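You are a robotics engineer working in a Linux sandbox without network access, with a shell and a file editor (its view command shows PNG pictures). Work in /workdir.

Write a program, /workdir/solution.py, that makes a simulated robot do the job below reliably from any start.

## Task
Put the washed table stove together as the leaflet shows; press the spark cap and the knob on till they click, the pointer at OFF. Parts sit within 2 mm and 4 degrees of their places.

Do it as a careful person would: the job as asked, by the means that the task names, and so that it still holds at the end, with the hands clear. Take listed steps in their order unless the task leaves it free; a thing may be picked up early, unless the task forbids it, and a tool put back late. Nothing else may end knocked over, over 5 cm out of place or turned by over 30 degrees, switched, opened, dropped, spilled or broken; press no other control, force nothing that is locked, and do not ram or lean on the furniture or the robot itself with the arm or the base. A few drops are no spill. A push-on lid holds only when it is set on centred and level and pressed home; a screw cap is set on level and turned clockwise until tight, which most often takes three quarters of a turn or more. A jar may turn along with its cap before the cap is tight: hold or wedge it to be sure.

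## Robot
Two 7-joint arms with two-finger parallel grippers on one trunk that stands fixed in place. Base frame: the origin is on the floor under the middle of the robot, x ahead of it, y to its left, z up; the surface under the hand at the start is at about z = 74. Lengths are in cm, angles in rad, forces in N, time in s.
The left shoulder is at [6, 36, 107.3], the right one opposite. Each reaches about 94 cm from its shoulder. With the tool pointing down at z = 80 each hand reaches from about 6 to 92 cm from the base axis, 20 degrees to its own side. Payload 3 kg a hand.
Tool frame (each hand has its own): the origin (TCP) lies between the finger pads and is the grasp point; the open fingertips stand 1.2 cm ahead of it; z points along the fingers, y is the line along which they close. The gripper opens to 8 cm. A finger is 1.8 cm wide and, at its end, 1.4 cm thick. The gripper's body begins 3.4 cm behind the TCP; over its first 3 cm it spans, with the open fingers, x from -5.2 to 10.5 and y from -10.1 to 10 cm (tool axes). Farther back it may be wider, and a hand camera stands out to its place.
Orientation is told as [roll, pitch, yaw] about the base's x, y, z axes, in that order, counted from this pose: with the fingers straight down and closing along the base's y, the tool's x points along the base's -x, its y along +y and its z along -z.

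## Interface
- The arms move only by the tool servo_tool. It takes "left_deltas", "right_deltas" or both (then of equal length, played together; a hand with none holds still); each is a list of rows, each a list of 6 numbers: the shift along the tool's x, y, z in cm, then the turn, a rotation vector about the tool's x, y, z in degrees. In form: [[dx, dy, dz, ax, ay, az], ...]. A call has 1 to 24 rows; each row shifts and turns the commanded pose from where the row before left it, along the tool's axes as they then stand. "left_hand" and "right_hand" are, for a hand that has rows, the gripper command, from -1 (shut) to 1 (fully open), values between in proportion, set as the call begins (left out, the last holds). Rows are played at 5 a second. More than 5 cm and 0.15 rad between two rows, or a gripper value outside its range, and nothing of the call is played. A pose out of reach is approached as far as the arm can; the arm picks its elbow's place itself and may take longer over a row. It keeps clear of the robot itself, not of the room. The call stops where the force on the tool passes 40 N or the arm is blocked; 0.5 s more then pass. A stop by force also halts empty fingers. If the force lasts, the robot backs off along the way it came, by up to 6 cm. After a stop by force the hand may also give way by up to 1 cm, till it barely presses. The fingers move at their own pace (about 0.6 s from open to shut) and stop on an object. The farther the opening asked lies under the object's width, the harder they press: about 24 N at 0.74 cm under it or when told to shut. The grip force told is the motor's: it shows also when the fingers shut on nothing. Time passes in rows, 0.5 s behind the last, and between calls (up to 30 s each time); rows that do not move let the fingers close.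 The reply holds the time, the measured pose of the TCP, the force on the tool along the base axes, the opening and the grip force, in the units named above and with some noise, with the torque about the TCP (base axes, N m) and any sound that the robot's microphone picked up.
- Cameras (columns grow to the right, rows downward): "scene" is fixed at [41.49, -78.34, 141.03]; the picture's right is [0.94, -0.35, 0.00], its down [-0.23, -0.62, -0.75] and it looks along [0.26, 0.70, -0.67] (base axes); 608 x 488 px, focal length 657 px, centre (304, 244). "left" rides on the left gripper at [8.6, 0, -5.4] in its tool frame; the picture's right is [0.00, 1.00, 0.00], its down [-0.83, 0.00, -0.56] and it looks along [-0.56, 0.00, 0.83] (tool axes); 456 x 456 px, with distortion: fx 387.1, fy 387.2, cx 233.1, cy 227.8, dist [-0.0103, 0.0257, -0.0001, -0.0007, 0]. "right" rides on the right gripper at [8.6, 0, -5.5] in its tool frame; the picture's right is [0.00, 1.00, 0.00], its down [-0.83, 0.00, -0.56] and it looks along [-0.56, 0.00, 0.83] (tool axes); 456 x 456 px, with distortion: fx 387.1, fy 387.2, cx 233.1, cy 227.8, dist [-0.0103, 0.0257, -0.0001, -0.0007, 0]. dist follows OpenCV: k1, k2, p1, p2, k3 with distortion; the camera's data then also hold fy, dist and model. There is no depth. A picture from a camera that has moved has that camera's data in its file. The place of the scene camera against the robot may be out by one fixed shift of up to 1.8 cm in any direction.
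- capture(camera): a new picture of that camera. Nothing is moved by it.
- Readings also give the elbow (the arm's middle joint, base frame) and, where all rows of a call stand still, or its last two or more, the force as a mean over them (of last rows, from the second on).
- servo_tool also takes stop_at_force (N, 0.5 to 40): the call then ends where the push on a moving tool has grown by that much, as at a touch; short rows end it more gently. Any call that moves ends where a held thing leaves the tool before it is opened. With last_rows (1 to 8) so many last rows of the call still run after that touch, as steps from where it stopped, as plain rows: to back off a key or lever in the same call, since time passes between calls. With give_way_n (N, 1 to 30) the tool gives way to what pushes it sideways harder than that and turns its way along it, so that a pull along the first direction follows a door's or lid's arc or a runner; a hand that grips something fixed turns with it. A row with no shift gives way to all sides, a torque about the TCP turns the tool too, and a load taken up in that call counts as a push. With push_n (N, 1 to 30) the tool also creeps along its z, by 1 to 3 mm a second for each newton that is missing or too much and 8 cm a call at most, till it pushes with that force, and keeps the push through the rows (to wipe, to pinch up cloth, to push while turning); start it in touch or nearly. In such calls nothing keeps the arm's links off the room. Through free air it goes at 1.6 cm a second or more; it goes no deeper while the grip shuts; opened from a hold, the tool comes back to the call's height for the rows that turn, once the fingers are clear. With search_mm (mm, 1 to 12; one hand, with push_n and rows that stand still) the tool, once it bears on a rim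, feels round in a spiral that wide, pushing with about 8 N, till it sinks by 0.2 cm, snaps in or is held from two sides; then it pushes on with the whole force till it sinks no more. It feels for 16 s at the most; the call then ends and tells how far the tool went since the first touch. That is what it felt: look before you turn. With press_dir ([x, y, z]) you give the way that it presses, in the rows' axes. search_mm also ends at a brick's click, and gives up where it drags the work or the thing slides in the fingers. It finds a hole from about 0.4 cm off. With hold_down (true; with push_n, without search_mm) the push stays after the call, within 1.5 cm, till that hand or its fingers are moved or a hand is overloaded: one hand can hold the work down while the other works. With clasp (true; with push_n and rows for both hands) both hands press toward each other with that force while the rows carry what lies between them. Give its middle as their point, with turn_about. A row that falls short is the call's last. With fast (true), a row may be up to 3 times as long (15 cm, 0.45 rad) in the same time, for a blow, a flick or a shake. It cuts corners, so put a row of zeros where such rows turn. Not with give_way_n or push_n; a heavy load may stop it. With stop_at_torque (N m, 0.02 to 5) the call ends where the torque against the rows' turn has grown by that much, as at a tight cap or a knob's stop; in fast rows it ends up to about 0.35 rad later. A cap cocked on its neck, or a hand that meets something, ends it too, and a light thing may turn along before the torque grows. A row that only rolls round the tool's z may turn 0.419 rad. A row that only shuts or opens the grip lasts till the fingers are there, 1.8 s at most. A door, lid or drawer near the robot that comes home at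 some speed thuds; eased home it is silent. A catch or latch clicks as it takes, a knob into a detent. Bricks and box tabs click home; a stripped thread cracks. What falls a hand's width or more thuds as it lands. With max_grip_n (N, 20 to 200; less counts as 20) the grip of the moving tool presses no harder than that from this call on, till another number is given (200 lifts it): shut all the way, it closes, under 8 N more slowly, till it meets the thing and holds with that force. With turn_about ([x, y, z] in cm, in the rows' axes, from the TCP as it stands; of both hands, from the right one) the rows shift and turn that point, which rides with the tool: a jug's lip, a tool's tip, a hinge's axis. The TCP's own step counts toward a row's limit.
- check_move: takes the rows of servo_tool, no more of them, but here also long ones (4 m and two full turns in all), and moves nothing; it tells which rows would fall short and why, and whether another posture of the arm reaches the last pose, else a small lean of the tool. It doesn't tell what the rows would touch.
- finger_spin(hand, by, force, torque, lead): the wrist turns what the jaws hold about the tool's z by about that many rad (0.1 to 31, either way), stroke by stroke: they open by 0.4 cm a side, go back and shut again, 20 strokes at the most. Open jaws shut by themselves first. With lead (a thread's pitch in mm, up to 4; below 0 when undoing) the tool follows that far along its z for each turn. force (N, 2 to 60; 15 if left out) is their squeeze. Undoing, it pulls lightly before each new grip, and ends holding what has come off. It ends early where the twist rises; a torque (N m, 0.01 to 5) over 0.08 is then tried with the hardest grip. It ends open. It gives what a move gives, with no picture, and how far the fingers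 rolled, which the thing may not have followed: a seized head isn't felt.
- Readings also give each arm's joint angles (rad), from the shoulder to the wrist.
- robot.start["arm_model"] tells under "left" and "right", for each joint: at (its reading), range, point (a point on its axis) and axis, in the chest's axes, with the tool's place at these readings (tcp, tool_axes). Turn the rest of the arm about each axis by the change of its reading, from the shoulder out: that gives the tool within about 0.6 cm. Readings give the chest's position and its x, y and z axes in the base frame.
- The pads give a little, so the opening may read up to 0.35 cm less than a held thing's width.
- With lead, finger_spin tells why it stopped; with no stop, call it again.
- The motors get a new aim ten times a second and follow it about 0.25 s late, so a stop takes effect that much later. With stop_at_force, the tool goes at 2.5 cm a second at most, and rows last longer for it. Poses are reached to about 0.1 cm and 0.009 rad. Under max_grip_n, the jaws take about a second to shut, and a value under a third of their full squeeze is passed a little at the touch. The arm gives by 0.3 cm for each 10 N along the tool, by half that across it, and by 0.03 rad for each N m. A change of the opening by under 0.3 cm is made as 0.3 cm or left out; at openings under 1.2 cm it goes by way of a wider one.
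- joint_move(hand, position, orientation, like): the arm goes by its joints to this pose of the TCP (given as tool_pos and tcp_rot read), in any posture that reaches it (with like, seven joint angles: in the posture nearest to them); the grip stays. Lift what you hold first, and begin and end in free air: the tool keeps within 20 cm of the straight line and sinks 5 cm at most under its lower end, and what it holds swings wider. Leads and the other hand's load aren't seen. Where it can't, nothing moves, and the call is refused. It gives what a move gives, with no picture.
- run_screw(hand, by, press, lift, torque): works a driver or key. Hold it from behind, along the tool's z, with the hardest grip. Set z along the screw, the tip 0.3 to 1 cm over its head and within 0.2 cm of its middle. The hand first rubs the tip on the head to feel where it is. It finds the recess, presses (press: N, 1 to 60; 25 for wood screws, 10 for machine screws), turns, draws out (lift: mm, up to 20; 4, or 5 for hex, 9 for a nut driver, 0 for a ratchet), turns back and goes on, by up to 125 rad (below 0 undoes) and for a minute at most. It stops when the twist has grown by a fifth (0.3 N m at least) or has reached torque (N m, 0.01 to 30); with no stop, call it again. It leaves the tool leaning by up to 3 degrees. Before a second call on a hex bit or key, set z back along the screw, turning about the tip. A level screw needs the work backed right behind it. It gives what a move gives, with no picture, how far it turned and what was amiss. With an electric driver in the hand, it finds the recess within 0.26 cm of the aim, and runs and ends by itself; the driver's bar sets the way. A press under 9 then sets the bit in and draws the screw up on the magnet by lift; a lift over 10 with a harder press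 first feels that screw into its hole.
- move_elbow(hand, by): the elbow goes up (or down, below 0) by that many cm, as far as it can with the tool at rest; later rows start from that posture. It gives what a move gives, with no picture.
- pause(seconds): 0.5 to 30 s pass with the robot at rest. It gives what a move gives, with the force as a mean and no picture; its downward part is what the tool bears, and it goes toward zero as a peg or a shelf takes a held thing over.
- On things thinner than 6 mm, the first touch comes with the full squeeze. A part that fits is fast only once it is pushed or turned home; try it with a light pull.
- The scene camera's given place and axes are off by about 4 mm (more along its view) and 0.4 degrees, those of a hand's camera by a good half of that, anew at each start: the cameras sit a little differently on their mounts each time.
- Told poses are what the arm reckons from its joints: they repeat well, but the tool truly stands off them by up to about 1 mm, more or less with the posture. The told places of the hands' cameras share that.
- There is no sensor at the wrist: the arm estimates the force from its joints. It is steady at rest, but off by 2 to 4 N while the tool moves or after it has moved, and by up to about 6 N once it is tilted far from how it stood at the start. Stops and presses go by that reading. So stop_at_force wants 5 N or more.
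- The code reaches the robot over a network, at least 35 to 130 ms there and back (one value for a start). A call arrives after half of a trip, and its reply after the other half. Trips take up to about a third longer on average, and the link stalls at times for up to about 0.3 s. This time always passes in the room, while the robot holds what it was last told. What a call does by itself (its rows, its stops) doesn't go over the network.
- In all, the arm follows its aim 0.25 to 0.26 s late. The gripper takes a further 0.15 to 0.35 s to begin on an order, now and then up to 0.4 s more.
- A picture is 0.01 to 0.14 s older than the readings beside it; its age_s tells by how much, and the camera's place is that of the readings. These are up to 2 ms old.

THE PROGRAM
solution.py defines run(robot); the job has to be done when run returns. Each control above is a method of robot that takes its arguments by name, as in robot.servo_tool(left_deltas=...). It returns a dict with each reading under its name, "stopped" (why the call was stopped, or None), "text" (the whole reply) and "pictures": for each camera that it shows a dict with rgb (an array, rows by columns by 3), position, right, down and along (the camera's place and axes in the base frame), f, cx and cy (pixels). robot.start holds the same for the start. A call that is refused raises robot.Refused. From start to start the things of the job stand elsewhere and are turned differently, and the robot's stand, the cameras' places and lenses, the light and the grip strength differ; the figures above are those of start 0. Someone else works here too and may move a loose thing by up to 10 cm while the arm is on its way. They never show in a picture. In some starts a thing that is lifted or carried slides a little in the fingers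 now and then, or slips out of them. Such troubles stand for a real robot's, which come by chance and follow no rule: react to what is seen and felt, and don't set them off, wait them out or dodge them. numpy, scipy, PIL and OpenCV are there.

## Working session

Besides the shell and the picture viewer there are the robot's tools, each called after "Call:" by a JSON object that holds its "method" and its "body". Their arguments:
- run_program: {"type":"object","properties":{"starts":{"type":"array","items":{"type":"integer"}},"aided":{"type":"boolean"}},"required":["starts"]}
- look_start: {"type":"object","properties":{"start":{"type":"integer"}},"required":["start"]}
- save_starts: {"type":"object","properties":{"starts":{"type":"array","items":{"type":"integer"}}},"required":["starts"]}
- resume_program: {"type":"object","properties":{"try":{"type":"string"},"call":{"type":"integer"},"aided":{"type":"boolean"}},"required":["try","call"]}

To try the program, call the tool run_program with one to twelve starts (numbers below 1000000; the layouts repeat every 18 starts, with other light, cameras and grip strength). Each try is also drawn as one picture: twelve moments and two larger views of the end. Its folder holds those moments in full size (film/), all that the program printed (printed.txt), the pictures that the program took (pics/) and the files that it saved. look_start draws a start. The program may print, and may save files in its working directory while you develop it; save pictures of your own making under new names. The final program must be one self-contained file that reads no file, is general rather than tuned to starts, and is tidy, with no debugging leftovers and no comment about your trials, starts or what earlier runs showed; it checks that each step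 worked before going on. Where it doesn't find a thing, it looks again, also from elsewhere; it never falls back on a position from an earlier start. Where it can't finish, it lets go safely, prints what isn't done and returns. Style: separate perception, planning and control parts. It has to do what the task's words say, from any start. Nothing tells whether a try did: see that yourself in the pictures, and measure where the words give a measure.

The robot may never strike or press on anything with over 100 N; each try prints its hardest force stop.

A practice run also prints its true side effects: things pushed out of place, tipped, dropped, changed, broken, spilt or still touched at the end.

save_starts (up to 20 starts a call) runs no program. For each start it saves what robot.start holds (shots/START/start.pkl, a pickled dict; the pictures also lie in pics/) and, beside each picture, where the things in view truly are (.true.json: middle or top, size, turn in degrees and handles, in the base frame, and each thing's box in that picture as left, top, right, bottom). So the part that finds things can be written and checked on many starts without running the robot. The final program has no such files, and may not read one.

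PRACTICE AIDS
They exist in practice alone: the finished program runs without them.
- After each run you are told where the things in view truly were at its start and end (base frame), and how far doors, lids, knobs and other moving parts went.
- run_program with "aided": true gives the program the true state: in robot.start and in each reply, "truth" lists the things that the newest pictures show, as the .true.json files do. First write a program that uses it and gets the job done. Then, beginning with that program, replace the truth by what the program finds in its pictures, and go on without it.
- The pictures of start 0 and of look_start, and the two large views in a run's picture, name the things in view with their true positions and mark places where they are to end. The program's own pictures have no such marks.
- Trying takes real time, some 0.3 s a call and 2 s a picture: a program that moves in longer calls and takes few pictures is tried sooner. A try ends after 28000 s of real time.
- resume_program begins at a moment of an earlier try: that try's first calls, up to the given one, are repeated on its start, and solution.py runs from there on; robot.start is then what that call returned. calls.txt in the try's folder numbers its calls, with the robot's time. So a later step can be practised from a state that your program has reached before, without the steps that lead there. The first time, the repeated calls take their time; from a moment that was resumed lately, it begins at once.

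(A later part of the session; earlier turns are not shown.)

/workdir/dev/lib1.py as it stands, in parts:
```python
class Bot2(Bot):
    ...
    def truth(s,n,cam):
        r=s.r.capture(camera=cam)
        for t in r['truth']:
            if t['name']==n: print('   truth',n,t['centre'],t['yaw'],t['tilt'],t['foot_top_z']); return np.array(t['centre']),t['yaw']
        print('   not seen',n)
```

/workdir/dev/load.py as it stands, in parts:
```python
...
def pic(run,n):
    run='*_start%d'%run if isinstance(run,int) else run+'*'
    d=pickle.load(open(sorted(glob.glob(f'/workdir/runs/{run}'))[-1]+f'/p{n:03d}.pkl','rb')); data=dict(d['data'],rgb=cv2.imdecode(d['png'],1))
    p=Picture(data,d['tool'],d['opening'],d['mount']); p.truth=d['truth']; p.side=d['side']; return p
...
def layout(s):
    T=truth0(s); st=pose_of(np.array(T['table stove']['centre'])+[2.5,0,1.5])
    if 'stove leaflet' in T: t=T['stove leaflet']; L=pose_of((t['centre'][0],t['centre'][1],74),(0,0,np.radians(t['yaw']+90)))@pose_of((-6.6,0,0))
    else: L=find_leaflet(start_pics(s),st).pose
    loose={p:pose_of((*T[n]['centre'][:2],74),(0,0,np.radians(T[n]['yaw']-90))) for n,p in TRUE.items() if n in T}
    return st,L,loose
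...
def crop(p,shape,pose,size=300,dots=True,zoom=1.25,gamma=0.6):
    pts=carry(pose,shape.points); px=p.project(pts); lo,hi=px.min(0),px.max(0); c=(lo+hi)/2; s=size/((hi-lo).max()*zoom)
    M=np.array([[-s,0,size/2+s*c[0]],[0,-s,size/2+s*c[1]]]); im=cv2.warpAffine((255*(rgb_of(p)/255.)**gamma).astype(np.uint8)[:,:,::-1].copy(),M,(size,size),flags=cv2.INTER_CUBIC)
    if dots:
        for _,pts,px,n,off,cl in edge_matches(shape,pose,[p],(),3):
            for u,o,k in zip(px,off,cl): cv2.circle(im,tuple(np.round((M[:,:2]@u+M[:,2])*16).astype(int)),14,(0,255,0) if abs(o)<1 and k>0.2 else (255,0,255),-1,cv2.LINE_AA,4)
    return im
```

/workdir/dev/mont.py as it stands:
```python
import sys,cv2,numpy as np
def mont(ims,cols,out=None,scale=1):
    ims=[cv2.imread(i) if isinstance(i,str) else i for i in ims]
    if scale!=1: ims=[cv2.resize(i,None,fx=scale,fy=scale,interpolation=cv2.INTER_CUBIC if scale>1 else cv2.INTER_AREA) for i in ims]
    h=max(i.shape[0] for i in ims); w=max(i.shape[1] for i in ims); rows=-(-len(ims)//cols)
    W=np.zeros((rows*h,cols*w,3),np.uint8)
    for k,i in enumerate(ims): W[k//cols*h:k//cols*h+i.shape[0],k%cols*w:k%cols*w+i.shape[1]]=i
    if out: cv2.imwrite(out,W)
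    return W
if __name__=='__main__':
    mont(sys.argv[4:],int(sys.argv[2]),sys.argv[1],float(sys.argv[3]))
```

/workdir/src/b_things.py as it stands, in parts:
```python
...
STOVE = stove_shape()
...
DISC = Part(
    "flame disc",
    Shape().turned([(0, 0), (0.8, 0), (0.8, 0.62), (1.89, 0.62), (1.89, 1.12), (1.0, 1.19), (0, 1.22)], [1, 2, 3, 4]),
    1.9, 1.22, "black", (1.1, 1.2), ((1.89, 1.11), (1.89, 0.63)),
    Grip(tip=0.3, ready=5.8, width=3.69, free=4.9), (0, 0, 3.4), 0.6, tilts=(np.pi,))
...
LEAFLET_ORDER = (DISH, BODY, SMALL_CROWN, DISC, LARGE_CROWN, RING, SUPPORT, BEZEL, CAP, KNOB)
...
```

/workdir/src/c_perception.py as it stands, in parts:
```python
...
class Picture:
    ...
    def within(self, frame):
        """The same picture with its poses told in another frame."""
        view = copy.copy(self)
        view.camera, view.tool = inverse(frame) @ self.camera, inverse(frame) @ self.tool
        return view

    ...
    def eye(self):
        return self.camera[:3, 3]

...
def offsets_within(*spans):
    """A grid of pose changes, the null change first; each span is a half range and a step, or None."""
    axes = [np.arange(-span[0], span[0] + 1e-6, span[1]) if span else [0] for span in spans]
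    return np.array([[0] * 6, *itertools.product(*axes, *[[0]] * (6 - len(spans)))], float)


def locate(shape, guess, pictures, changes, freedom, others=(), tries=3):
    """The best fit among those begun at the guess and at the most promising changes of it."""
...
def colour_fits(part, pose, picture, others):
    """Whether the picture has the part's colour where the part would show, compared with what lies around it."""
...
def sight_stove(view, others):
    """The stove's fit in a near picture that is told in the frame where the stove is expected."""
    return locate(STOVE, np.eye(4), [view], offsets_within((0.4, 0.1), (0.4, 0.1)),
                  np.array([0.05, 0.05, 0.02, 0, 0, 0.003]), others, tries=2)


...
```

```bash
cd /workdir && python3 dev/s1.py 027
```

```text
== 027_start54 The stove is put together.
   [93s c45 p17] spotted spark cap [52.553 1.099 74.867] True
   [188s c97 p26] reply left [66.1 13.78 78.55] [-0.6, -1.4, -0.6] 0.0 stopped in row 3 (left hand): the held thing left the tool; the commanded pose is now the measured one []
   [189s c98 p26] lost small crown [66.1 13.78 78.55] 0.0
   [228s c115 p31] reply left [65.94 13.59 87.29] [0.3, -2.0, 1.9] 0.0 stopped in row 4 (left hand): the held thing left the tool; the commanded pose is now the measured one []
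   [229s c116 p31] lost small crown [65.96 13.58 87.29] 0.0
   [229s c116 p31] route failed left True [65.96 13.58 87.29] [71.033 -4.067 87.625]
   [267s c133 p35] reply left [61.55 17.41 85.61] [0.3, -2.3, 3.0] 1.62 stopped in row 4 (left hand): the held thing left the tool; the commanded pose is now the measured one []
   [269s c134 p35] lost small crown [61.55 17.41 85.61] 0.0
   [269s c134 p35] route failed left True [61.55 17.41 85.61] [ 56.787 -26.201 80.529]
   [319s c153 p38] reply left [ 56.96 -26.15 76.56] [0.2, -0.7, 0.0] 0.0 stopped in row 7 (left hand): the held thing left the tool; the commanded pose is now the measured one []
   [320s c154 p38] lost small crown [ 56.95 -26.14 76.57] 0.0
   [320s c154 p38] putback small crown [ 56.852 -26.197 75.996] (array([-0. , -0.85, 0. ]), np.float64(-3.141592653589793)) [0.098 0.057 0.574]
   [377s c176 p41] putback small crown [ 54.256 -27.068 75.654] (array([0. , 0.775, 0. ]), np.float64(1.1102230246251565e-16)) [ 0.034 0.078 -0.004]
   [415s c195 p46] held small crown [0.043 0.009 2.124] [ 0.001 0.021 -0. ] 0.118 119 slid [0.012 0.016 2.342] [ 0.003 0.014 -0. ] 0.801
   [506s c253 p55] eased large crown [-0.068 0.128 -0. ] [-0.065 0.119 -0.058]
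   [554s c276 p60] seated flame disc [-0.022 -0.221 -0. ] 0.0 0.39 66 anyhow [ 0.016 -0.231 -0.035] 0.013 0.397
   [559s c279 p61] seated flame disc [-0.025 -0.214 -0. ] 0.0 0.399 67 anyhow [ 0.139 -0.267 -0.134] 0.118 0.391
   [579s c293 p62] eased flame disc [ 0.013 0.231 -0. ] [-0.029 0.225 -0.08 ]
   [580s c295 p63] seated flame disc [-0.004 0.056 0.001] 0.0 0.412 66 anyhow [ 0.165 -0.055 -0.124] 0.093 0.369
   [653s c331 p69] held bezel [ 0.049 -0.006 1.363] [-0.003 -0.002 0. ] 0.061 129 slid [0.047 0.005 1.519] [0. 0.001 0. ] 0.745
   [705s c358 p74] set spark cap False [0.028 0.004 0.622] [-0. -0.002 0.003]
   [718s c369 p75] set spark cap False [ 0.019 -0.028 0.599] [ 0.003 -0. 0.003]
   [793s c415 p82] stove [0.263 0.093 0.001] -0.001 0.317 24
   [814s c428 p84] seated flame disc [-0.005 0.037 -0. ] 0.0 0.349 67 anyhow [ 0.016 0.02 -0.011] 0.018 0.362
   [817s c430 p85] stove [0.016 0.055 0.009] -0.0 0.446 161
   last seen: dish:0.03 body:0.08 crown:0.10 disc:0.05 crown:0.02 ring:0.04 support:0.03/-0.1 bezel:0.06 cap:0.03 knob:0.01/1.1 [817s c430 p85] 
== 027_start55 The stove is put together.
   [314s c163 p39] seated flame disc [-0.031 -0.027 -0. ] 0.0 0.442 65 anyhow [ 0.022 -0.032 -0.046] 0.017 0.45
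   [492s c258 p56] faults knob {'turned', 'not clicked'}
   [550s c293 p62] seated flame disc [-0.031 -0.02 0. ] 0.0 0.447 66 anyhow [-0. -0.03 -0.025] 0.011 0.449
   [564s c303 p62] eased flame ring [ 0.119 0.017 -0. ] [0.102 0.032 0.011]
   [565s c305 p63] seated flame disc [-0.032 -0.023 0. ] 0.0 0.463 66 anyhow [ 0.011 -0.028 -0.037] 0.013 0.465
   last seen: dish:0.06 body:0.03 crown:0.03 disc:0.04 crown:0.05 ring:0.04 support:0.05/0.1 bezel:0.04 cap:0.04 knob:0.03/0.0 [565s c305 p63] 
== 027_start56 The stove is put together.
   [113s c53 p19] held spill dish [0.013 6.326 1.926] [0.008 0.007 0. ] 0.676 87 slid [-0.061 6.346 2.018] [ 0.013 -0. -0. ] 0.813
   [154s c81 p23] set burner body True [0.099 0.017 0.03 ] [-0.001 0.001 -0. ]
   [182s c90 p25] standing small crown [64.268 10.145 74.036] 0.0 0.044 155
   [182s c90 p25] spotted small crown [69.892 10.572 75.036] True
   [286s c149 p37] seated large crown [-0.028 0.002 -0. ] 0.0 0.209 215 anyhow [-0.404 0.819 0.297] 0.089 0.786
   [286s c149 p37] faults large crown {'off centre', 'perched'}
   [301s c159 p37] eased large crown [ 0.448 -0.908 -0. ] [ 0.47 -0.838 0.104]
   [303s c161 p38] seated large crown [-0.026 0.024 0.002] 0.0 0.294 207 anyhow [-0.318 0.53 0.333] 0.078 0.758
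   [303s c161 p38] faults large crown {'off centre', 'perched'}
   [314s c170 p38] eased large crown [ 0.369 -0.616 -0. ] [ 0.346 -0.605 -0.173]
   [370s c197 p43] seated flame disc [-0.063 -0.076 0.001] 0.0 0.426 65 anyhow [-0.034 -0.092 -0.022] 0.013 0.425
   [561s c297 p61] stove [-0.079 0.032 -0.014] -0.002 0.408 60
   [579s c309 p63] seated flame disc [-0.057 -0.098 -0. ] -0.0 0.324 67 anyhow [-0.029 -0.119 -0.009] 0.024 0.338
   last seen: dish:0.07 body:0.04 crown:0.09 disc:0.11 crown:0.10 ring:0.08 support:0.05/-0.5 bezel:0.01 cap:0.04 knob:0.10/0.7 [582s c311 p64] 
   moved small brass crown [63.7 11.3 75. ] [69.9 10.6 75. ] call 89
== 027_start57 Stopped: the stove is not to be found again / The stove is put together.
   [183s c97 p25] reply left [70.35 19.14 87.68] [1.2, 0.3, -0.8] 0.0 stopped in row 9 (left hand): the held thing left the tool; the commanded pose is now the measured one ['heard: thud']
   [184s c98 p25] lost small crown [70.35 19.14 87.68] 0.0
   [184s c98 p25] route failed left True [70.35 19.14 87.68] [70.931 5.941 87.684]
   [194s c105 p28] draw small crown left (array([0., 0., 0.]), np.float64(0.0)) [-6. 5. 0.]
   [213s c108 p29] standing small crown [74.617 19.091 74.537] -0.69 0.385 127
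   [233s c120 p30] standing small crown [67.685 22.834 74.353] -0.889 0.03 141
   [233s c120 p30] spotted small crown [74.67 18.992 75.103] 0.0 0.854
   [385s c201 p46] seated flame disc [ 0.061 -0.125 -0. ] -0.0 0.389 65 anyhow [ 0.082 -0.129 -0.019] 0.007 0.391
   [390s c204 p47] seated flame disc [ 0.059 -0.12 0. ] -0.0 0.418 66 anyhow [ 0.079 -0.119 -0.017] 0.009 0.421
   [404s c214 p47] eased flame disc [-0.059 0.12 -0. ] [-0.059 0.097 -0.006]
   [405s c216 p48] seated flame disc [-0.021 -0.014 -0.001] -0.0 0.333 65 anyhow [-0.008 -0.007 -0.032] 0.005 0.335
   [410s c219 p49] seated flame disc [-0.022 -0.008 0. ] -0.0 0.378 66 anyhow [ 0.023 -0.012 -0.036] 0.015 0.382
   [591s c314 p67] stove [-0.036 -0.038 -0.006] 0.0 0.409 67
   [621s c329 p69] seated flame disc [-0.015 -0.017 0. ] 0.0 0.33 66 anyhow [ 0.16 -0.058 -0.12 ] 0.112 0.324
   [625s c331 p70] seated flame disc [0.022 0.002 0. ] 0.0 0.344 64 anyhow [ 0.028 -0.037 -0.035] 0.033 0.376
   [630s c333 p71] seated flame disc [-0.013 -0.001 0. ] 0.0 0.378 66 anyhow [ 0.002 -0.025 -0.022] 0.01 0.377
   last seen: dish:0.01 body:0.05 crown:0.09 disc:0.01 crown:0.05 ring:0.10 support:0.07/-0.2 bezel:0.12 cap:0.07 knob:0.06/-0.4 [630s c333 p71] 
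== 027_start58 The stove is put together.
   [232s c115 p31] spotted flame ring [56.398 28.573 74.595] True
   [232s c115 p31] spotted pan support [74.793 23.442 77.075] True
   [364s c178 p43] seated flame disc [-0.01 -0.028 0. ] 0.0 0.413 66 anyhow [ 0.007 -0.032 -0.012] 0.008 0.422
   [589s c291 p62] seated flame disc [ 0.009 -0.026 0.001] 0.0 0.442 67 anyhow [ 0.015 -0.032 0.001] 0.008 0.446
   last seen: dish:0.03 body:0.05 crown:0.05 disc:0.03 crown:0.06 ring:0.08 support:0.10/0.5 bezel:0.11 cap:0.04 knob:0.05/-0.1 [589s c291 p62] 
   moved small flame disc [58.8 15.9 74.6] [63.2 20.9 74.6] call 103
   moved small flame disc [63.2 20.9 74.6] [64.2 22.1 74.6] call 104
== 027_start62 The stove is put together.
   [186s c93 p25] held small crown [-0.142 -0.063 2.013] [ 0.008 -0.019 0. ] 0.533 121 slid [-0.15 -0.081 2.011] [-0.003 -0.003 0. ] 0.842
   [186s c93 p25] route failed left False [69.59 37.91 78.56] [55.893 16.054 87.572]
   [195s c95 p26] stove [0. 0. 0.] 0.0 0.0 0
   [195s c95 p26] route failed left False [68.59 37.94 81.52] [55.901 16.054 87.566]
   [203s c97 p27] stove [0. 0. 0.] 0.0 0.0 0
   [315s c158 p37] eased large crown [-0.128 0.067 -0. ] [-0.161 0.043 -0.023]
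   [366s c183 p42] seated flame disc [-0.004 -0.039 0. ] 0.0 0.466 66 anyhow [ 0.132 -0.079 -0.094] 0.108 0.392
   [379s c193 p42] eased flame ring [-0.144 0.073 -0. ] [-0.124 0.055 -0.045]
   [380s c195 p43] seated flame disc [-0.003 -0.042 0. ] 0.0 0.451 65 anyhow [ 0.166 -0.094 -0.094] 0.105 0.366
   [390s c203 p43] eased flame ring [-0.108 0.06 -0. ] [-0.068 0.043 -0.052]
   [391s c205 p44] seated flame disc [-0.003 -0.042 0. ] 0.0 0.47 65 anyhow [ 0.182 -0.096 -0.113] 0.102 0.377
   [519s c273 p56] reply left [44.06 21.76 82.15] [0.1, 1.9, 2.6] 0.0 stopped in row 4 (left hand): the force on the tool passed its limit at 50 N (the readings are from after the stop); the co
   [564s c298 p61] stove [-0.021 -0.012 -0.002] -0.0 0.403 64
   [594s c313 p63] seated flame disc [ 0.021 -0.055 0.001] 0.0 0.446 66 anyhow [ 0.011 -0.053 0.024] 0.004 0.447
   [608s c323 p63] eased flame ring [-0.107 0.074 -0. ] [-0.216 0.126 -0.049]
   [609s c325 p64] seated flame disc [ 0.011 -0.055 -0. ] 0.0 0.424 66 anyhow [ 0.019 -0.061 -0.007] 0.006 0.427
   last seen: dish:0.03 body:0.06 crown:0.05 disc:0.06 crown:0.09 ring:0.07 support:0.07/0.3 bezel:0.02 cap:0.04 knob:0.02/-0.1 [609s c325 p64] 
== 027_start63 The stove is put together.
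   [178s c92 p25] reply left [59.95 16.48 87.78] [-0.3, 0.4, -0.9] 0.0 stopped in row 9 (left hand): the held thing left the tool; the commanded pose is now the measured one ['heard: thud']
   [179s c93 p25] lost small crown [59.95 16.45 87.77] 0.0
   [179s c93 p25] route failed left True [59.95 16.45 87.77] [65.95 6.079 87.689]
   [188s c100 p28] draw small crown left (array([0., 0., 0.]), np.float64(0.0)) [-8. 0. 0.]
   [226s c117 p30] standing small crown [56.94 19.582 74.501] -2.2 0.078 140
   [226s c117 p30] spotted small crown [63.319 19.767 75.076] 0.0 0.821
   [243s c127 p32] reply left [63.38 19.73 87.62] [-2.0, -0.1, -1.7] 0.0 stopped in row 5 (left hand): the held thing left the tool; the commanded pose is now the measured one []
   [245s c128 p32] lost small crown [63.4 19.72 87.61] 0.0
   [245s c128 p32] route failed left True [63.4 19.72 87.61] [66.076 6.067 87.691]
   [291s c148 p36] putback small crown [ 68.276 -15.869 76.181] (array([ 0.22 , -0.821, 0. ]), np.float64(-2.8797932657906444)) [ 0.024 -0.011 0.059]
   [348s c170 p39] putback small crown [ 65.644 -17.823 75.661] (array([ 0.68 , 0.393, -0. ]), np.float64(-1.0471975511965987)) [-0.054 0.043 -0.031]
   [429s c209 p47] held flame disc [ 0.101 -0.056 1.461] [-0.003 -0.011 -0. ] 0.167 46 slid [ 0.033 -0.021 2.26 ] [ 0.017 0.003 -0. ] 0.91
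   [430s c210 p47] reply left [48.12 21.23 78.66] [-0.5, -0.7, -0.8] 0.0 stopped in row 1 (left hand): the held thing left the tool; the commanded pose is now the measured one []
   [432s c211 p47] lost flame disc [48.13 21.23 78.64] 0.0
   [432s c211 p47] route failed left True [48.13 21.23 78.64] [65.991 6.043 89.236]
   [519s c258 p58] seated large crown [-0.292 0.361 -0. ] -0.0 0.157 209 anyhow [-0.126 -0.966 0.296] 0.093 0.856
   [519s c258 p58] faults large crown {'perched', 'off centre'}
   [537s c270 p58] eased large crown [ 0.139 1.065 -0. ] [0.089 1.221 0.037]
   [538s c272 p59] seated large crown [-0.055 0.007 0. ] 0.0 0.31 204 anyhow [-0.056 -0.486 0.405] 0.116 0.529
   [538s c272 p59] faults large crown {'perched', 'off centre'}
   [548s c280 p59] eased large crown [ 0.067 0.585 -0. ] [ 0.088 0.597 -0.049]
   [550s c282 p60] seated large crown [-0.059 -0.019 -0.002] -0.0 0.297 204 anyhow [-0.398 -0.468 0.278] 0.081 0.737
   [550s c282 p60] faults large crown {'perched', 'off centre'}
   [560s c291 p60] eased large crown [ 0.462 0.544 -0. ] [ 0.445 0.547 -0.138]
   [574s c304 p61] eased large crown [-0.015 -0.138 -0. ] [ 0.058 -0.133 -0.081]
   [621s c327 p66] seated flame disc [-0.181 -0.002 -0. ] -0.0 0.369 66 anyhow [-0.153 -0.006 -0.033] 0.006 0.371
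   [626s c330 p67] seated flame disc [-0.186 0.001 0. ] -0.0 0.401 67 anyhow [-0.2 0.004 0.018] 0.003 0.407
   [640s c340 p67] eased flame disc [ 0.186 -0.001 -0. ] [ 0.195 -0. -0.056]
   [642s c342 p68] seated flame disc [-0.024 -0.034 -0. ] 0.0 0.354 66 anyhow [ 0.009 -0.039 -0.029] 0.01 0.353
   [646s c345 p69] seated flame disc [-0.024 -0.031 0. ] 0.0 0.377 67 anyhow [-0.031 -0.029 0.017] 0.003 0.377
   [834s c443 p87] stove [-0.013 -0.051 0.003] 0.001 0.442 41
   [851s c453 p88] stove [-0.336 -0.13 -0.01 ] 0.0 0.399 35
   [870s c459 p89] seated flame disc [-0.007 -0.034 0.001] 0.0 0.38 67 anyhow [-0.016 -0.031 0.026] 0.005 0.381
   last seen: dish:0.04 body:0.02 crown:0.06 disc:0.04 crown:0.04 ring:0.04 support:0.12/-0.2 bezel:0.06 cap:0.04 knob:0.02/0.4 [873s c461 p90] 
== 027_start64 The stove is put together.
   [309s c159 p39] seated flame disc [ 0.114 0.07 -0. ] 0.0 0.395 66 anyhow [ 0.143 0.061 -0.027] 0.009 0.399
   [314s c162 p40] seated flame disc [0.119 0.064 0. ] 0.0 0.399 66 anyhow [ 0.168 0.051 -0.046] 0.013 0.411
   [334s c176 p41] eased flame ring [-0.114 -0.111 -0. ] [-0.135 -0.142 -0.057]
   [335s c178 p42] seated flame disc [0.114 0.075 0.001] 0.0 0.446 65 anyhow [ 0.147 0.064 -0.025] 0.011 0.448
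   [348s c188 p42] eased flame disc [-0.114 -0.075 -0. ] [-0.085 -0.136 -0.095]
   [350s c190 p43] seated flame disc [ 0.01 -0.057 -0. ] 0.0 0.403 65 anyhow [ 0.192 -0.061 -0.118] 0.097 0.35
   [417s c223 p49] reply right [53.38 -2.65 84.86] [-1.5, -3.6, -0.8] 0.72 stopped in row 15 (right hand): the held thing left the tool; the commanded pose is now the measured one ['heard: thud
   [419s c224 p49] lost bezel [53.38 -2.66 84.87] 0.0
   [419s c224 p49] route failed right True [53.38 -2.66 84.87] [49.166 5.829 84.877]
   [589s c318 p67] seated flame disc [ 0.021 -0.052 0. ] 0.0 0.403 66 anyhow [ 0.067 -0.066 -0.042] 0.012 0.405
   last seen: dish:0.11 body:0.05 crown:0.05 disc:0.06 crown:0.07 ring:0.04 support:0.05/0.1 bezel:0.11 cap:0.05 knob:0.05/0.2 [589s c318 p67] 
== 027_start68 The stove is put together.
   [94s c43 p16] standing spill dish [ 71.494 -15.958 74.03 ] 0.0 0.041 172
   [100s c46 p17] spotted spill dish [ 64.274 -12.199 74.713] True
   [327s c171 p41] seated flame disc [-0.047 0.051 0. ] 0.0 0.391 66 anyhow [-0.041 0.05 -0.004] 0.002 0.394
   [332s c174 p42] seated flame disc [-0.04 0.049 0. ] 0.0 0.4 66 anyhow [ 0.008 0.039 -0.044] 0.013 0.401
   [351s c186 p43] eased flame ring [-0.07 0.158 -0. ] [-0.07 0.16 -0.054]
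   [353s c188 p44] seated flame disc [-0.035 0.068 0. ] 0.0 0.417 66 anyhow [-0.028 0.054 -0.012] 0.005 0.416
   [527s c280 p61] stove [-0.03 -0.036 -0.007] 0.0 0.351 60
   [557s c295 p63] seated flame disc [-0.027 0.043 0.001] 0.0 0.41 67 anyhow [-0.003 0.036 -0.017] 0.01 0.401
   last seen: dish:0.03 body:0.02 crown:0.07 disc:0.05 crown:0.09 ring:0.04 support:0.05/-0.2 bezel:0.05 cap:0.03 knob:0.04/-0.1 [557s c295 p63] 
   moved blue spill dish [ 71.1 -16.6  74.7] [ 66.7 -13.8  74.7] call 41
   moved blue spill dish [ 66.7 -13.8  74.7] [ 64.3 -12.3  74.7] call 42
== 027_start69 The stove is put together.
   [105s c51 p17] held spill dish [-0.107 6.423 1.776] [-0.004 -0.009 -0. ] 0.176 81 slid [0.017 6.389 1.918] [ 0.003 -0.007 -0. ] 0.799
   [273s c143 p35] seated large crown [-0.024 0.026 -0.001] 0.0 0.115 213 anyhow [-0.135 0.992 0.293] 0.092 0.816
   [273s c143 p35] faults large crown {'off centre', 'perched'}
   [289s c153 p35] eased large crown [ 0.148 -1.091 -0. ] [ 0.176 -1.164 0.063]
   [290s c155 p36] seated large crown [0.095 0.357 0.001] -0.0 0.21 215 anyhow [0.005 0.49 0.239] 0.07 0.825
   [290s c155 p36] faults large crown {'off centre', 'perched'}
   [302s c164 p36] eased large crown [-0.006 -0.59 -0. ] [ 0.03 -0.65 -0.037]
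   [350s c187 p41] seated flame disc [-0.051 0.041 0.002] 0.0 0.429 65 anyhow [-0.053 0.051 0.032] 0.01 0.442
   [385s c206 p45] stove [ 0.015 -0.004 0.006] 0.0 0.432 106
   [471s c246 p52] set spark cap False [0.066 0.02 0.613] [-0.003 -0.001 -0.006]
   [542s c289 p59] stove [-0.052 -0.016 -0.006] -0.001 0.449 61
   [556s c299 p60] stove [-0.416 -0.145 -0.008] -0.0 0.346 39
   [562s c302 p61] seated flame disc [-0.041 0.015 -0. ] 0.0 0.329 67 anyhow [-0.19 -0.09 0.222] 0.037 0.333
   last seen: dish:0.09 body:0.02 crown:0.11 disc:0.02 crown:0.07 ring:0.09 support:0.07/-0.4 bezel:0.06 cap:0.03 knob:0.01/-0.0 [565s c304 p62] 
== 027_start70 The stove is put together.
   [95s c45 p16] spotted spark cap [46.724 10.808 74.833] True
   [124s c56 p18] held spill dish [0.052 6.381 1.798] [-0.003 0.015 0. ] 0.599 85 slid [0.036 6.416 1.835] [-0.004 -0.002 0. ] 0.775
   [340s c169 p40] seated flame ring [-0.173 -0.128 0.003] -0.0 0.446 146 anyhow [-0.062 -0.117 -0.026] 0.007 0.731
   [340s c169 p40] seated flame disc [-0.14 -0.126 0.001] 0.0 0.363 65 anyhow [ 0.016 -0.185 -0.103] 0.086 0.332
   [345s c172 p41] seated flame disc [-0.142 -0.131 0. ] -0.0 0.375 66 anyhow [-0.128 -0.123 -0.011] 0.01 0.376
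   [348s c174 p42] seated flame ring [-0.107 -0.172 0. ] -0.0 0.447 149 anyhow [ 0.006 -0.036 -0.126] 0.015 0.642
   [364s c184 p42] eased flame ring [ 0.107 0.172 -0. ] [ 0.091 0.145 -0.011]
   [366s c186 p43] seated flame disc [ 0.104 -0.311 0. ] -0.0 0.238 66 anyhow [ 0.125 -0.255 -0.264] 0.058 0.338
   [370s c189 p44] seated flame disc [-0.148 -0.122 -0. ] 0.0 0.362 66 anyhow [-0.138 -0.106 -0.027] 0.015 0.364
   [390s c203 p45] eased flame disc [ 0.118 0.146 -0. ] [ 0.132 0.178 -0.061]
   [391s c205 p46] seated flame disc [-0.007 -0.008 -0. ] 0.0 0.304 65 anyhow [ 0.063 -0.022 -0.026] 0.031 0.318
   [396s c208 p47] seated flame disc [-0.003 -0.005 0. ] 0.0 0.331 66 anyhow [ 0.128 -0.054 -0.088] 0.121 0.331
   [538s c281 p61] draw knob right (array([0., 0., 0.]), np.float64(-0.5235987755982995)) [-8. 0. 0.]
   [634s c328 p68] seated flame disc [ 0.015 -0.006 0. ] 0.0 0.346 66 anyhow [ 0.047 -0.024 -0.018] 0.016 0.333
   last seen: dish:0.06 body:0.06 crown:0.02 disc:0.02 crown:0.08 ring:0.05 support:0.11/-0.3 bezel:0.07 cap:0.03 knob:0.05/-0.8 [637s c330 p69] 
   moved stove knob [ 86.1 -29.   75.1] [ 78.2 -29.   75.1] call 292
== 027_start71 The stove is put together.
   [288s c158 p39] seated flame disc [-0.032 -0.07 0. ] -0.0 0.404 66 anyhow [ 0.01 -0.082 -0.037] 0.013 0.413
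   [479s c254 p56] stove [-0.006 -0.024 0.001] 0.001 0.435 80
   [493s c264 p57] stove [-0.226 -0.189 -0.004] -0.001 0.305 21
   [512s c270 p58] seated flame disc [-0.015 -0.072 0. ] 0.0 0.429 66 anyhow [-0. -0.076 -0.005] 0.008 0.433
   last seen: dish:0.04 body:0.06 crown:0.02 disc:0.07 crown:0.12 ring:0.11 support:0.03/0.0 bezel:0.10 cap:0.05 knob:0.04/-0.1 [512s c270 p58] 
```

```bash
cd /workdir && cat dev/load.py dev/y9.py; tail -22 runs/027_start57/notes.txt | cut -c1-220; echo; grep -n -A12 "faults spark cap {'not fitted'}" runs/027_start62/notes.txt | cut -c1-330
```

```text
import sys,pickle,json,time,glob
sys.path.insert(0,'/workdir/dev')
from mont import mont
for f in sorted(glob.glob('/workdir/src/[a-e]_*.py')): exec(compile(open(f).read(),f,'exec'))
np.set_printoptions(precision=2,suppress=True,linewidth=170)
TRUE={'blue spill dish':DISH,'burner body':BODY,'small brass crown':SMALL_CROWN,'small flame disc':DISC,'large brass crown':LARGE_CROWN,'black flame ring':RING,'pan support':SUPPORT,'chrome bezel':BEZEL,'red spark cap':CAP,'stove knob':KNOB}
def tool_of(rep,h): return pose_of(rep[h+'_tool_pos'],Rotation.from_euler('xyz',rep[h+'_tcp_rot']).as_matrix()@np.diag([-1.,1,-1]))
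def truth0(s):
    d={}
    for c in ['scene','left','right']:
        for t in json.load(open(f'/workdir/shots/{s%18}/pics/000_{c}.true.json'))['things']: d[t['name']]=t
    return d
def start_pics(s):
    st=pickle.load(open(f'/workdir/shots/{s}/start.pkl','rb'))
    return [Picture(st['pictures'][h],tool_of(st,h),8,np.eye(4)) for h in('left','right')]
def rgb_of(p): return np.clip(np.exp(p.tones)-25,0,255)
def draw(p,items,size=456,crop=False,gamma=0.7):
    im=(255*(rgb_of(p)/255.)**gamma).astype(np.uint8)[:,:,::-1].copy(); U=[]
    im=(im*(0.6+0.4*p.open_view[...,None])).astype(np.uint8)
    for it in items:
        shape,pose=it[:2]; oth=it[2] if len(it)>2 else ()
        for _,pts,px,n,off,cl in edge_matches(shape,pose,[p],oth,3): U+=[(u,(abs(o)<1)&(c>0.2)) for u,o,c in zip(px,off,cl)]
    c=np.array([228,228.]); s=size/456
    if crop and U:
        q=np.array([u for u,_ in U]); lo=q.min(0)-10; hi=q.max(0)+10; c=(lo+hi)/2; s=size/(hi-lo).max()
    M=np.array([[-s,0,size/2+s*c[0]],[0,-s,size/2+s*c[1]]]); im=cv2.warpAffine(im,M,(size,size),flags=cv2.INTER_CUBIC)
    for u,g in U: cv2.circle(im,tuple(np.round((M[:,:2]@u+M[:,2])*16).astype(int)),12,(0,255,0) if g else (0,0,255),-1,cv2.LINE_AA,4)
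    return im
def note(*w): print(*[round(float(x),3) if isinstance(x,(float,np.floating)) else x for x in w])
def pic(run,n):
    run='*_start%d'%run if isinstance(run,int) else run+'*'
    d=pickle.load(open(sorted(glob.glob(f'/workdir/runs/{run}'))[-1]+f'/p{n:03d}.pkl','rb')); data=dict(d['data'],rgb=cv2.imdecode(d['png'],1))
    p=Picture(data,d['tool'],d['opening'],d['mount']); p.truth=d['truth']; p.side=d['side']; return p
REACH={'left':Reach(np.array([6,36,107.3]),(-3.648,2.077)),'right':Reach(np.array([6,-36,107.3]),(-2.077,3.648))}
def layout(s):
    T=truth0(s); st=pose_of(np.array(T['table stove']['centre'])+[2.5,0,1.5])
    if 'stove leaflet' in T: t=T['stove leaflet']; L=pose_of((t['centre'][0],t['centre'][1],74),(0,0,np.radians(t['yaw']+90)))@pose_of((-6.6,0,0))
    else: L=find_leaflet(start_pics(s),st).pose
    loose={p:pose_of((*T[n]['centre'][:2],74),(0,0,np.radians(T[n]['yaw']-90))) for n,p in TRUE.items() if n in T}
    return st,L,loose
_cal=pickle.load(open('/workdir/dev/cal0.pkl','rb'))
_st0=pickle.load(open('/workdir/shots/0/start.pkl','rb'))
def oldpic(path,h,opening=8):
    d=pickle.load(open('/workdir/runs/'+path+'.pkl','rb'))['pic']; m=inverse(tool_of(_st0,h))@camera_pose(_st0['pictures'][h])
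    c=np.array([_cal[h[0]+str(i)] for i in range(6)])
    return Picture(d,camera_pose(d)@inverse(m),opening,pose_of(c[:3],c[3:]))
def refine_shape(make,params,groups,steps=(0.03,0.015,0.007),sweeps=3,sig=0.5):
    """groups: list of [pose, pictures, freedom, others]; coordinate ascent on the mean edge strength along the model"""
    for g in groups:
        for p in g[1]:
            if not hasattr(p,'G'):
                t=cv2.GaussianBlur(np.sqrt(np.exp(p.tones)),(0,0),sig); p.G=(cv2.Scharr(t,-1,1,0,scale=1/16),cv2.Scharr(t,-1,0,1,scale=1/16))
    def cost(q):
        sh=make(q); tot=0; n=0
        for pose,pics,fr,oth in groups:
            for _,pts,px,nm,off,cl in edge_matches(sh,pose,pics,oth,2.5):
                tot+=(cl/(1+(off/0.7)**2)).sum(); n+=len(cl)
        return tot/n
    for st in steps:
        for it in range(sweeps):
            for g in groups: g[0]=fit(make(params),g[0],g[1],g[2],g[3],(3,2,1.5)).pose
            best=cost(params)
            for k in params:
                for d in(-1,1):
                    q=dict(params); q[k]+=d*st; c=cost(q)
                    if c>best: best,params=c,q; break
    print({k:round(v,3) for k,v in params.items()},round(best,3)); return params
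import re,os
def sightings(part,kind,runs='02*'):
    """(picture told in the frame of the pose, pose, others) from the notes of earlier runs"""
    out=[]
    for d in sorted(glob.glob(f'/workdir/runs/{runs}')):
        if not os.path.exists(d+'/notes.txt'): continue
        for l in open(d+'/notes.txt'):
            m=re.match(r'\[.* p(\d+)\] (\w+) (.*?) \[(.*)',l)
            if m and m.group(2)==kind and m.group(3)==part.name:
                v=[float(x) for x in re.findall(r'-?\d+\.\d*(?:e-?\d+)?',m.group(4))]; p=pic(os.path.basename(d),int(m.group(1)))
                if kind=='standing' and v[4]>0.35: out.append((p,pose_of(v[:3],(0,0,v[3]))))
    return out
def crop(p,shape,pose,size=300,dots=True,zoom=1.25,gamma=0.6):
    pts=carry(pose,shape.points); px=p.project(pts); lo,hi=px.min(0),px.max(0); c=(lo+hi)/2; s=size/((hi-lo).max()*zoom)
    M=np.array([[-s,0,size/2+s*c[0]],[0,-s,size/2+s*c[1]]]); im=cv2.warpAffine((255*(rgb_of(p)/255.)**gamma).astype(np.uint8)[:,:,::-1].copy(),M,(size,size),flags=cv2.INTER_CUBIC)
    if dots:
        for _,pts,px,n,off,cl in edge_matches(shape,pose,[p],(),3):
            for u,o,k in zip(px,off,cl): cv2.circle(im,tuple(np.round((M[:,:2]@u+M[:,2])*16).astype(int)),14,(0,255,0) if abs(o)<1 and k>0.2 else (255,0,255),-1,cv2.LINE_AA,4)
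    return im
from load import *
ims=[]
for run in sys.argv[1:]:
    run,*n=run.split(':'); d=glob.glob(f'/workdir/runs/{run}')[0]
    n=int(n[0]) if n else len(glob.glob(d+'/p*.pkl'))-2
    ims.append(draw(pic(run,n),[],440))
while len(ims)%3: ims.append(ims[0]*0)
cv2.imwrite('m1.png',np.vstack([np.hstack(ims[i:i+3]) for i in range(0,len(ims),3)]))
[588s c311 p66]   reply right [59.26  0.9  81.89] [-2.5, -1.0, -0.4] 3.9 stopped in row 6 (right hand): the force on the tool changed by as much as was asked; the commanded pose now lies on the row's line, as far along a
[588s c311 p66] set knob True [0.004 0.057 0.048] [ 0.003  0.003 -0.003]
[591s c314 p67] stove [-0.036 -0.038 -0.006] 0.0 0.409 67
[591s c314 p67] seated knob [0.134 0.113 0.009] 3.125 0.85 129 anyhow [0.044 0.054 0.167] 0.004 0.992
[591s c314 p67] faults knob {'not clicked'}
[601s c321 p67]   reply right [59.3   0.91 83.16] [-7.9, -7.6, 22.3] 0.0  ['heard: snap']
[601s c321 p67] push 22 [-0.008  0.012 -0.112] True
[602s c323 p68] stove [ 0.005 -0.015 -0.   ] 0.0 0.483 22
[602s c323 p68] seated knob [0.062 0.006 0.008] 3.134 0.863 129 anyhow [0.021 0.001 0.075] 0.01 0.895
[602s c323 p68] faults knob set()
[621s c329 p69] stove [0.003 0.088 0.01 ] 0.0 0.562 127
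[621s c329 p69] seated pan support [ 0.051  0.059 -0.014] -0.005 0.679 588 anyhow [ 0.059  0.058 -0.026] 0.005 0.674
[621s c329 p69] seated flame ring [-0.004 -0.093 -0.003] 0.0 0.608 134 anyhow [ 0.02  -0.098 -0.046] 0.003 0.623
[621s c329 p69] seated flame disc [-0.015 -0.017  0.   ] 0.0 0.33 66 anyhow [ 0.16  -0.058 -0.12 ] 0.112 0.324
[625s c331 p70] stove [-0.041  0.013  0.003] 0.001 0.469 125
[625s c331 p70] seated pan support [ 0.059  0.09  -0.007] -0.009 0.714 586 anyhow [ 0.06  0.09 -0.01] 0.002 0.713
[625s c331 p70] seated flame ring [ 0.017 -0.053 -0.003] -0.0 0.626 135 anyhow [ 0.047 -0.037 -0.052] 0.011 0.644
[625s c331 p70] seated flame disc [0.022 0.002 0.   ] 0.0 0.344 64 anyhow [ 0.028 -0.037 -0.035] 0.033 0.376
[630s c333 p71] stove [ 0.06   0.065 -0.001] 0.0 0.543 119
[630s c333 p71] seated pan support [ 0.051  0.054 -0.019] -0.003 0.693 590 anyhow [ 0.057  0.044 -0.044] 0.008 0.717
[630s c333 p71] seated flame ring [-0.015 -0.097 -0.003] 0.0 0.586 135 anyhow [-0.01  -0.102 -0.032] 0.009 0.599
[630s c333 p71] seated flame disc [-0.013 -0.001  0.   ] 0.0 0.378 66 anyhow [ 0.002 -0.025 -0.022] 0.01 0.377

118:[466s c245 p52] faults spark cap {'not fitted'}
119-[466s c245 p52] plan spark cap left (array([0., 0., 0.]), np.float64(0.0))
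120-[489s c251 p53] standing spark cap [63.7   51.801 74.057] 0.0 0.804 100
121-[495s c255 p53] grip spark cap [ 0.01  -0.021  0.013] 2.08
122-[496s c257 p54] held spark cap [-0.036 -0.086  1.793] [-0.002  0.001 -0.   ] 0.866 54 slid [-0.014 -0.092  1.775] [0.    0.001 0.   ] 0.868
123-[501s c259 p55] held spark cap [-0.03  -0.097  1.785] [ 0.002 -0.001 -0.   ] 0.864 55 slid [-0.02  -0.101  1.776] [ 0.005 -0.002 -0.   ] 0.863
124-[501s c259 p55] stove [0.035 0.021 0.006] 0.0 0.713 226
125-[506s c263 p55] set spark cap True [-0.035  0.007  0.055] [0.006 0.002 0.002]
126-[510s c266 p56] stove [0.009 0.012 0.012] -0.0 0.682 75
127-[510s c266 p56] seated spark cap [ 0.065 -0.042  0.002] 0.0 0.84 100 anyhow [0.003 0.028 0.117] 0.008 0.856
128-[510s c266 p56] faults spark cap {'not clicked'}
129-[518s c272 p56]   reply left [44.1  21.76 82.26] [-0.1, -1.1, 1.4] 0.0 stopped in row 2 (left hand): the force on the tool changed by as much as was asked; the commanded pose now lies on the row's line, as far along as the tool got []
130-[519s c273 p56]   reply left [44.06 21.76 82.15] [0.1, 1.9, 2.6] 0.0 stopped in row 4 (left hand): the force on the tool passed its limit at 50 N (the readings are from after the stop); the commanded pose is now the measured one ['heard: snap']
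```

```bash
cd /workdir/dev && cat > z1.py <<'E'
from load import *
ims=[]
for run,n,s in (('027_start57',69,57),('027_start57',48,57),('027_start70',43,70),('027_start70',46,70),('027_start56',63,56),('027_start63',66,63)):
    p=pic(run,n); st=layout(s%18)[0]
    f=sight_stove(p.within(st),[(q.shape,q.home) for q in LEAFLET_ORDER[:6]]); v=p.within(st@f.pose)
    oth=[(STOVE,np.eye(4))]+[(q.shape,q.home) for q in LEAFLET_ORDER[:6 if n<55 or s==63 else 7] if q is not DISC]
    pose=locate(DISC.shape,DISC.home,[v],offsets_within((0.3,0.075),(0.3,0.075)),np.array([.2,.2,.01,.002,.002,0]),oth)
    print(run,n,pose.pose[:3,3],pose.backing,[colour_fits(DISC,pose.pose,v,oth)])
    ims.append(crop(v,DISC.shape,pose.pose,420,zoom=2.0))
cv2.imwrite('m1.png',np.vstack([np.hstack(ims[:3]),np.hstack(ims[3:])]))
E
python3 z1.py
```

```text
027_start57 69 [ 0.   -0.04  3.4 ] 0.557742781810747 [np.False_]
027_start57 48 [-0.02 -0.03  3.4 ] 0.5548852653454569 [np.False_]
027_start70 43 [ 0.11 -0.3   3.4 ] 0.3969267982659843 [np.False_]
027_start70 46 [-0.01  0.    3.4 ] 0.5133118588217194 [np.False_]
027_start56 63 [-0.05 -0.1   3.4 ] 0.5387682366040896 [np.False_]
027_start63 66 [-0.18 -0.01  3.4 ] 0.6173923758588594 [np.False_]
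```

View /workdir/dev/m1.png

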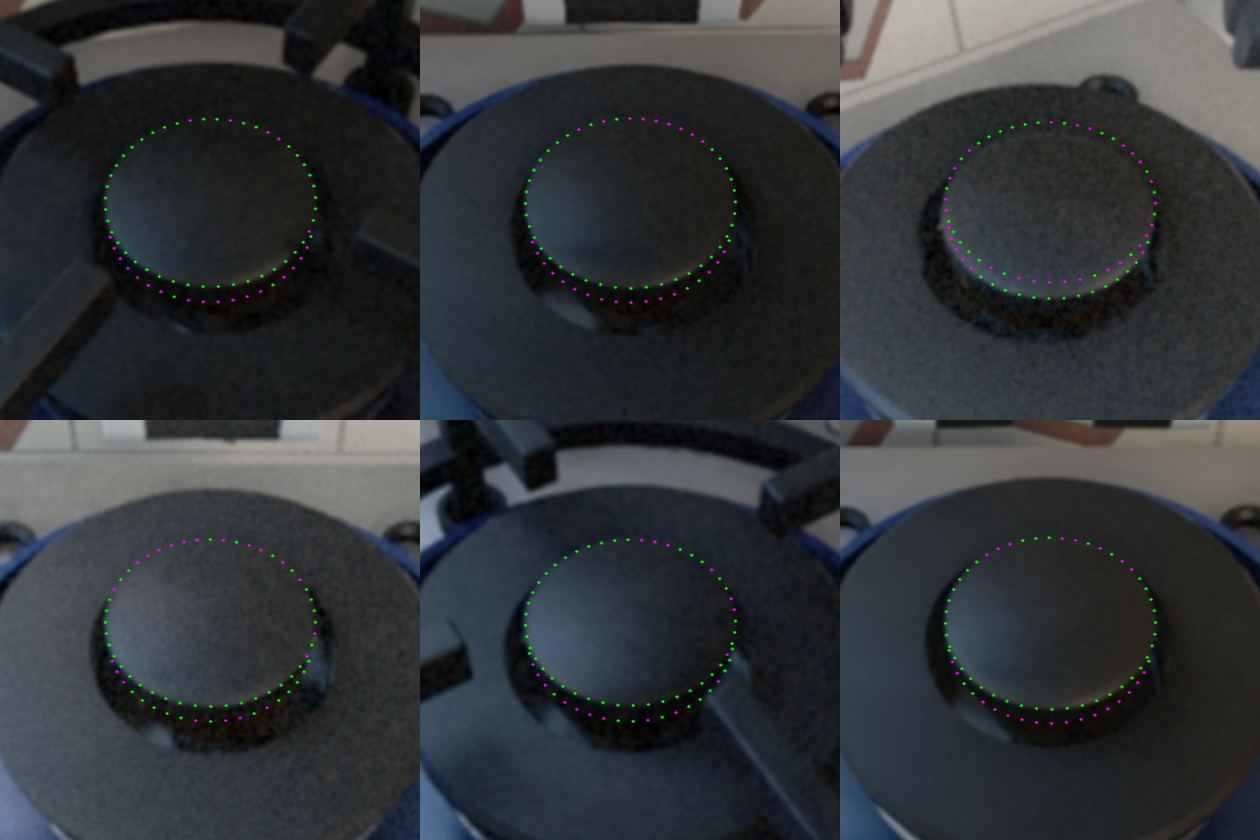

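```bash
cd /workdir && for r in 57 63; do grep -A14 -m1 "lost small crown" runs/027_start$r/notes.txt | sed -e 's/np.float64//g; s/array//g; s/  */ /g' | cut -c1-240; echo; done; grep -B3 -A12 -m1 "set spark cap False" runs/027_start54/notes.txt | sed 's/  */ /g' | cut -c1-170; cd dev; python3 y9.py 027_start57:27 027_start57:28 027_start57:29 027_start63:27 027_start63:28 027_start63:29; python3 - <<'E'
from load import *
for r,n in (('027_start57',28),('027_start63',28),('027_start63',29)):
    print(pic(r,n).truth['small brass crown'])
E
```

```text
[184s c98 p25] lost small crown [70.35 19.14 87.68] 0.0
[184s c98 p25] route failed left True [70.35 19.14 87.68] [70.931 5.941 87.684]
[186s c100 p26] faults small crown {'not fitted'}
[194s c105 p28] dropped small crown [75.194 18.586 75.269] 0.79:0.58 [75.194 18.586 75.269] 0.79:0.58 [75.275 18.587 75.144] 0.80:0.56 4
[194s c105 p28] faults small crown {'not fitted'}
[194s c105 p28] draw small crown left (([0., 0., 0.]), (0.0)) [-6. 5. 0.]
[213s c108 p29] standing small crown [74.617 19.091 74.537] -0.69 0.385 127
[213s c108 p29] rival [74.707 19.057 74.355] 0.828 0.816
[220s c112 p29] reply left [75.34 23.19 78.23] [2.6, 0.2, -1.1] 8.0 stopped in row 7 (left hand): the force on the tool changed by as much as was asked; the commanded pose now lies on the row's line, as far along as the tool got []
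[226s c116 p29] faults small crown {'not fitted'}
[226s c116 p29] plan small crown left (([-0.006, 0.003, 0. ]), (-2.0140089603829496))
[233s c120 p30] standing small crown [67.685 22.834 74.353] -0.889 0.03 141
[233s c120 p30] rival [69.865 22.849 74.276] 0.785 0.111
[233s c120 p30] spotted small crown [74.67 18.992 75.103] 0.0 0.854
[233s c120 p30] faults small crown {'not fitted'}

[179s c93 p25] lost small crown [59.95 16.45 87.77] 0.0
[179s c93 p25] route failed left True [59.95 16.45 87.77] [65.95 6.079 87.689]
[181s c95 p26] faults small crown {'not fitted'}
[188s c100 p28] dropped small crown [64.361 20.256 75.243] 0.79:0.83 [64.36 20.257 75.243] 0.79:0.82 [64.427 20.255 75.144] 0.79:0.80 6
[188s c100 p28] faults small crown {'not fitted'}
[188s c100 p28] draw small crown left (([0., 0., 0.]), (0.0)) [-8. 0. 0.]
[204s c103 p29] standing small crown [64.859 20.794 74.499] -2.327 0.864 151
[211s c107 p29] reply left [64.47 24.97 78.16] [-0.8, -1.1, -0.4] 8.0 stopped in row 10 (left hand): the force on the tool changed by as much as was asked; the commanded pose now lies on the row's line, as far along as the tool go []
[220s c113 p29] faults small crown {'not fitted'}
[220s c113 p29] plan small crown left (([-0.15 , -0.095, 0. ]), (-1.0066114848121073))
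[226s c117 p30] standing small crown [56.94 19.582 74.501] -2.2 0.078 140
[226s c117 p30] spotted small crown [63.319 19.767 75.076] 0.0 0.821
[226s c117 p30] faults small crown {'not fitted'}
[226s c117 p30] plan small crown left (([0., 0., 0.]), (-1.570796326794897))
[233s c120 p31] standing small crown [63.417 19.719 74.022] 0.0 0.812 156

[700s c354 p74] held spark cap [0.294 0.013 1.848] [0.001 0. 0. ] 0.855 50 slid [0.28 0.013 1.858] [ 0.001 -0.001 -0. ] 0.858
[700s c354 p74] stove [ 0.037 0.012 -0.015] 0.0 0.632 236
[705s c358 p74] reply left [59.07 1.77 81.93] [0.8, -1.2, 0.9] 2.06 stopped in row 4 (left hand): the force on the tool changed by as much as was asked; the commanded pos
[705s c358 p74] set spark cap False [0.028 0.004 0.622] [-0. -0.002 0.003]
[708s c361 p75] held spark cap [0.292 0.013 1.852] [-0.002 0.003 0. ] 0.853 50 slid [0.289 0.013 1.855] [-0.003 0.003 0. ] 0.853
[708s c361 p75] stove [ 0.009 -0.002 0.004] 0.0 0.632 236
[718s c369 p75] reply left [59.03 1.73 81.93] [0.1, -2.7, 0.8] 2.06 stopped in row 4 (left hand): the force on the tool changed by as much as was asked; the commanded pos
[718s c369 p75] set spark cap False [ 0.019 -0.028 0.599] [ 0.003 -0. 0.003]
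[721s c373 p76] held spark cap [0.295 0.013 1.853] [-0.001 0.006 -0. ] 0.859 50 slid [0.296 0.014 1.854] [-0.001 0.007 -0. ] 0.858
[721s c373 p76] stove [-0.008 0.018 -0.011] 0.0 0.643 238
[730s c380 p76] set spark cap True [-0.029 0.013 0.053] [-0.004 -0.001 0.002]
[733s c383 p77] stove [-0.024 0.036 -0.002] 0.002 0.607 151
[733s c383 p77] seated spark cap [ 0.09 -0.122 0.002] 0.0 0.827 94 anyhow [ 0.063 -0.087 0.047] 0.005 0.826
[733s c383 p77] faults spark cap {'not clicked'}
[743s c390 p77] reply left [59.1 1.71 82.12] [-7.1, 5.9, 21.1] 0.0 ['heard: snap']
[743s c390 p77] push 22 [ 0.036 0.026 -0.034] True
{'name': 'small brass crown', 'centre': [75.2, 18.5, 75.2], 'size': [3.3, 3.3, 2.0], 'yaw': -21.0, 'tilt': 45, 'foot_top_z': [73.0, 77.3]}
{'name': 'small brass crown', 'centre': [64.4, 20.2, 75.2], 'size': [3.3, 3.3, 2.0], 'yaw': 30.0, 'tilt': 45, 'foot_top_z': [73.1, 77.3]}
{'name': 'small brass crown', 'centre': [64.4, 20.2, 75.2], 'size': [3.3, 3.3, 2.0], 'yaw': 30.0, 'tilt': 45, 'foot_top_z': [73.1, 77.3]}
```

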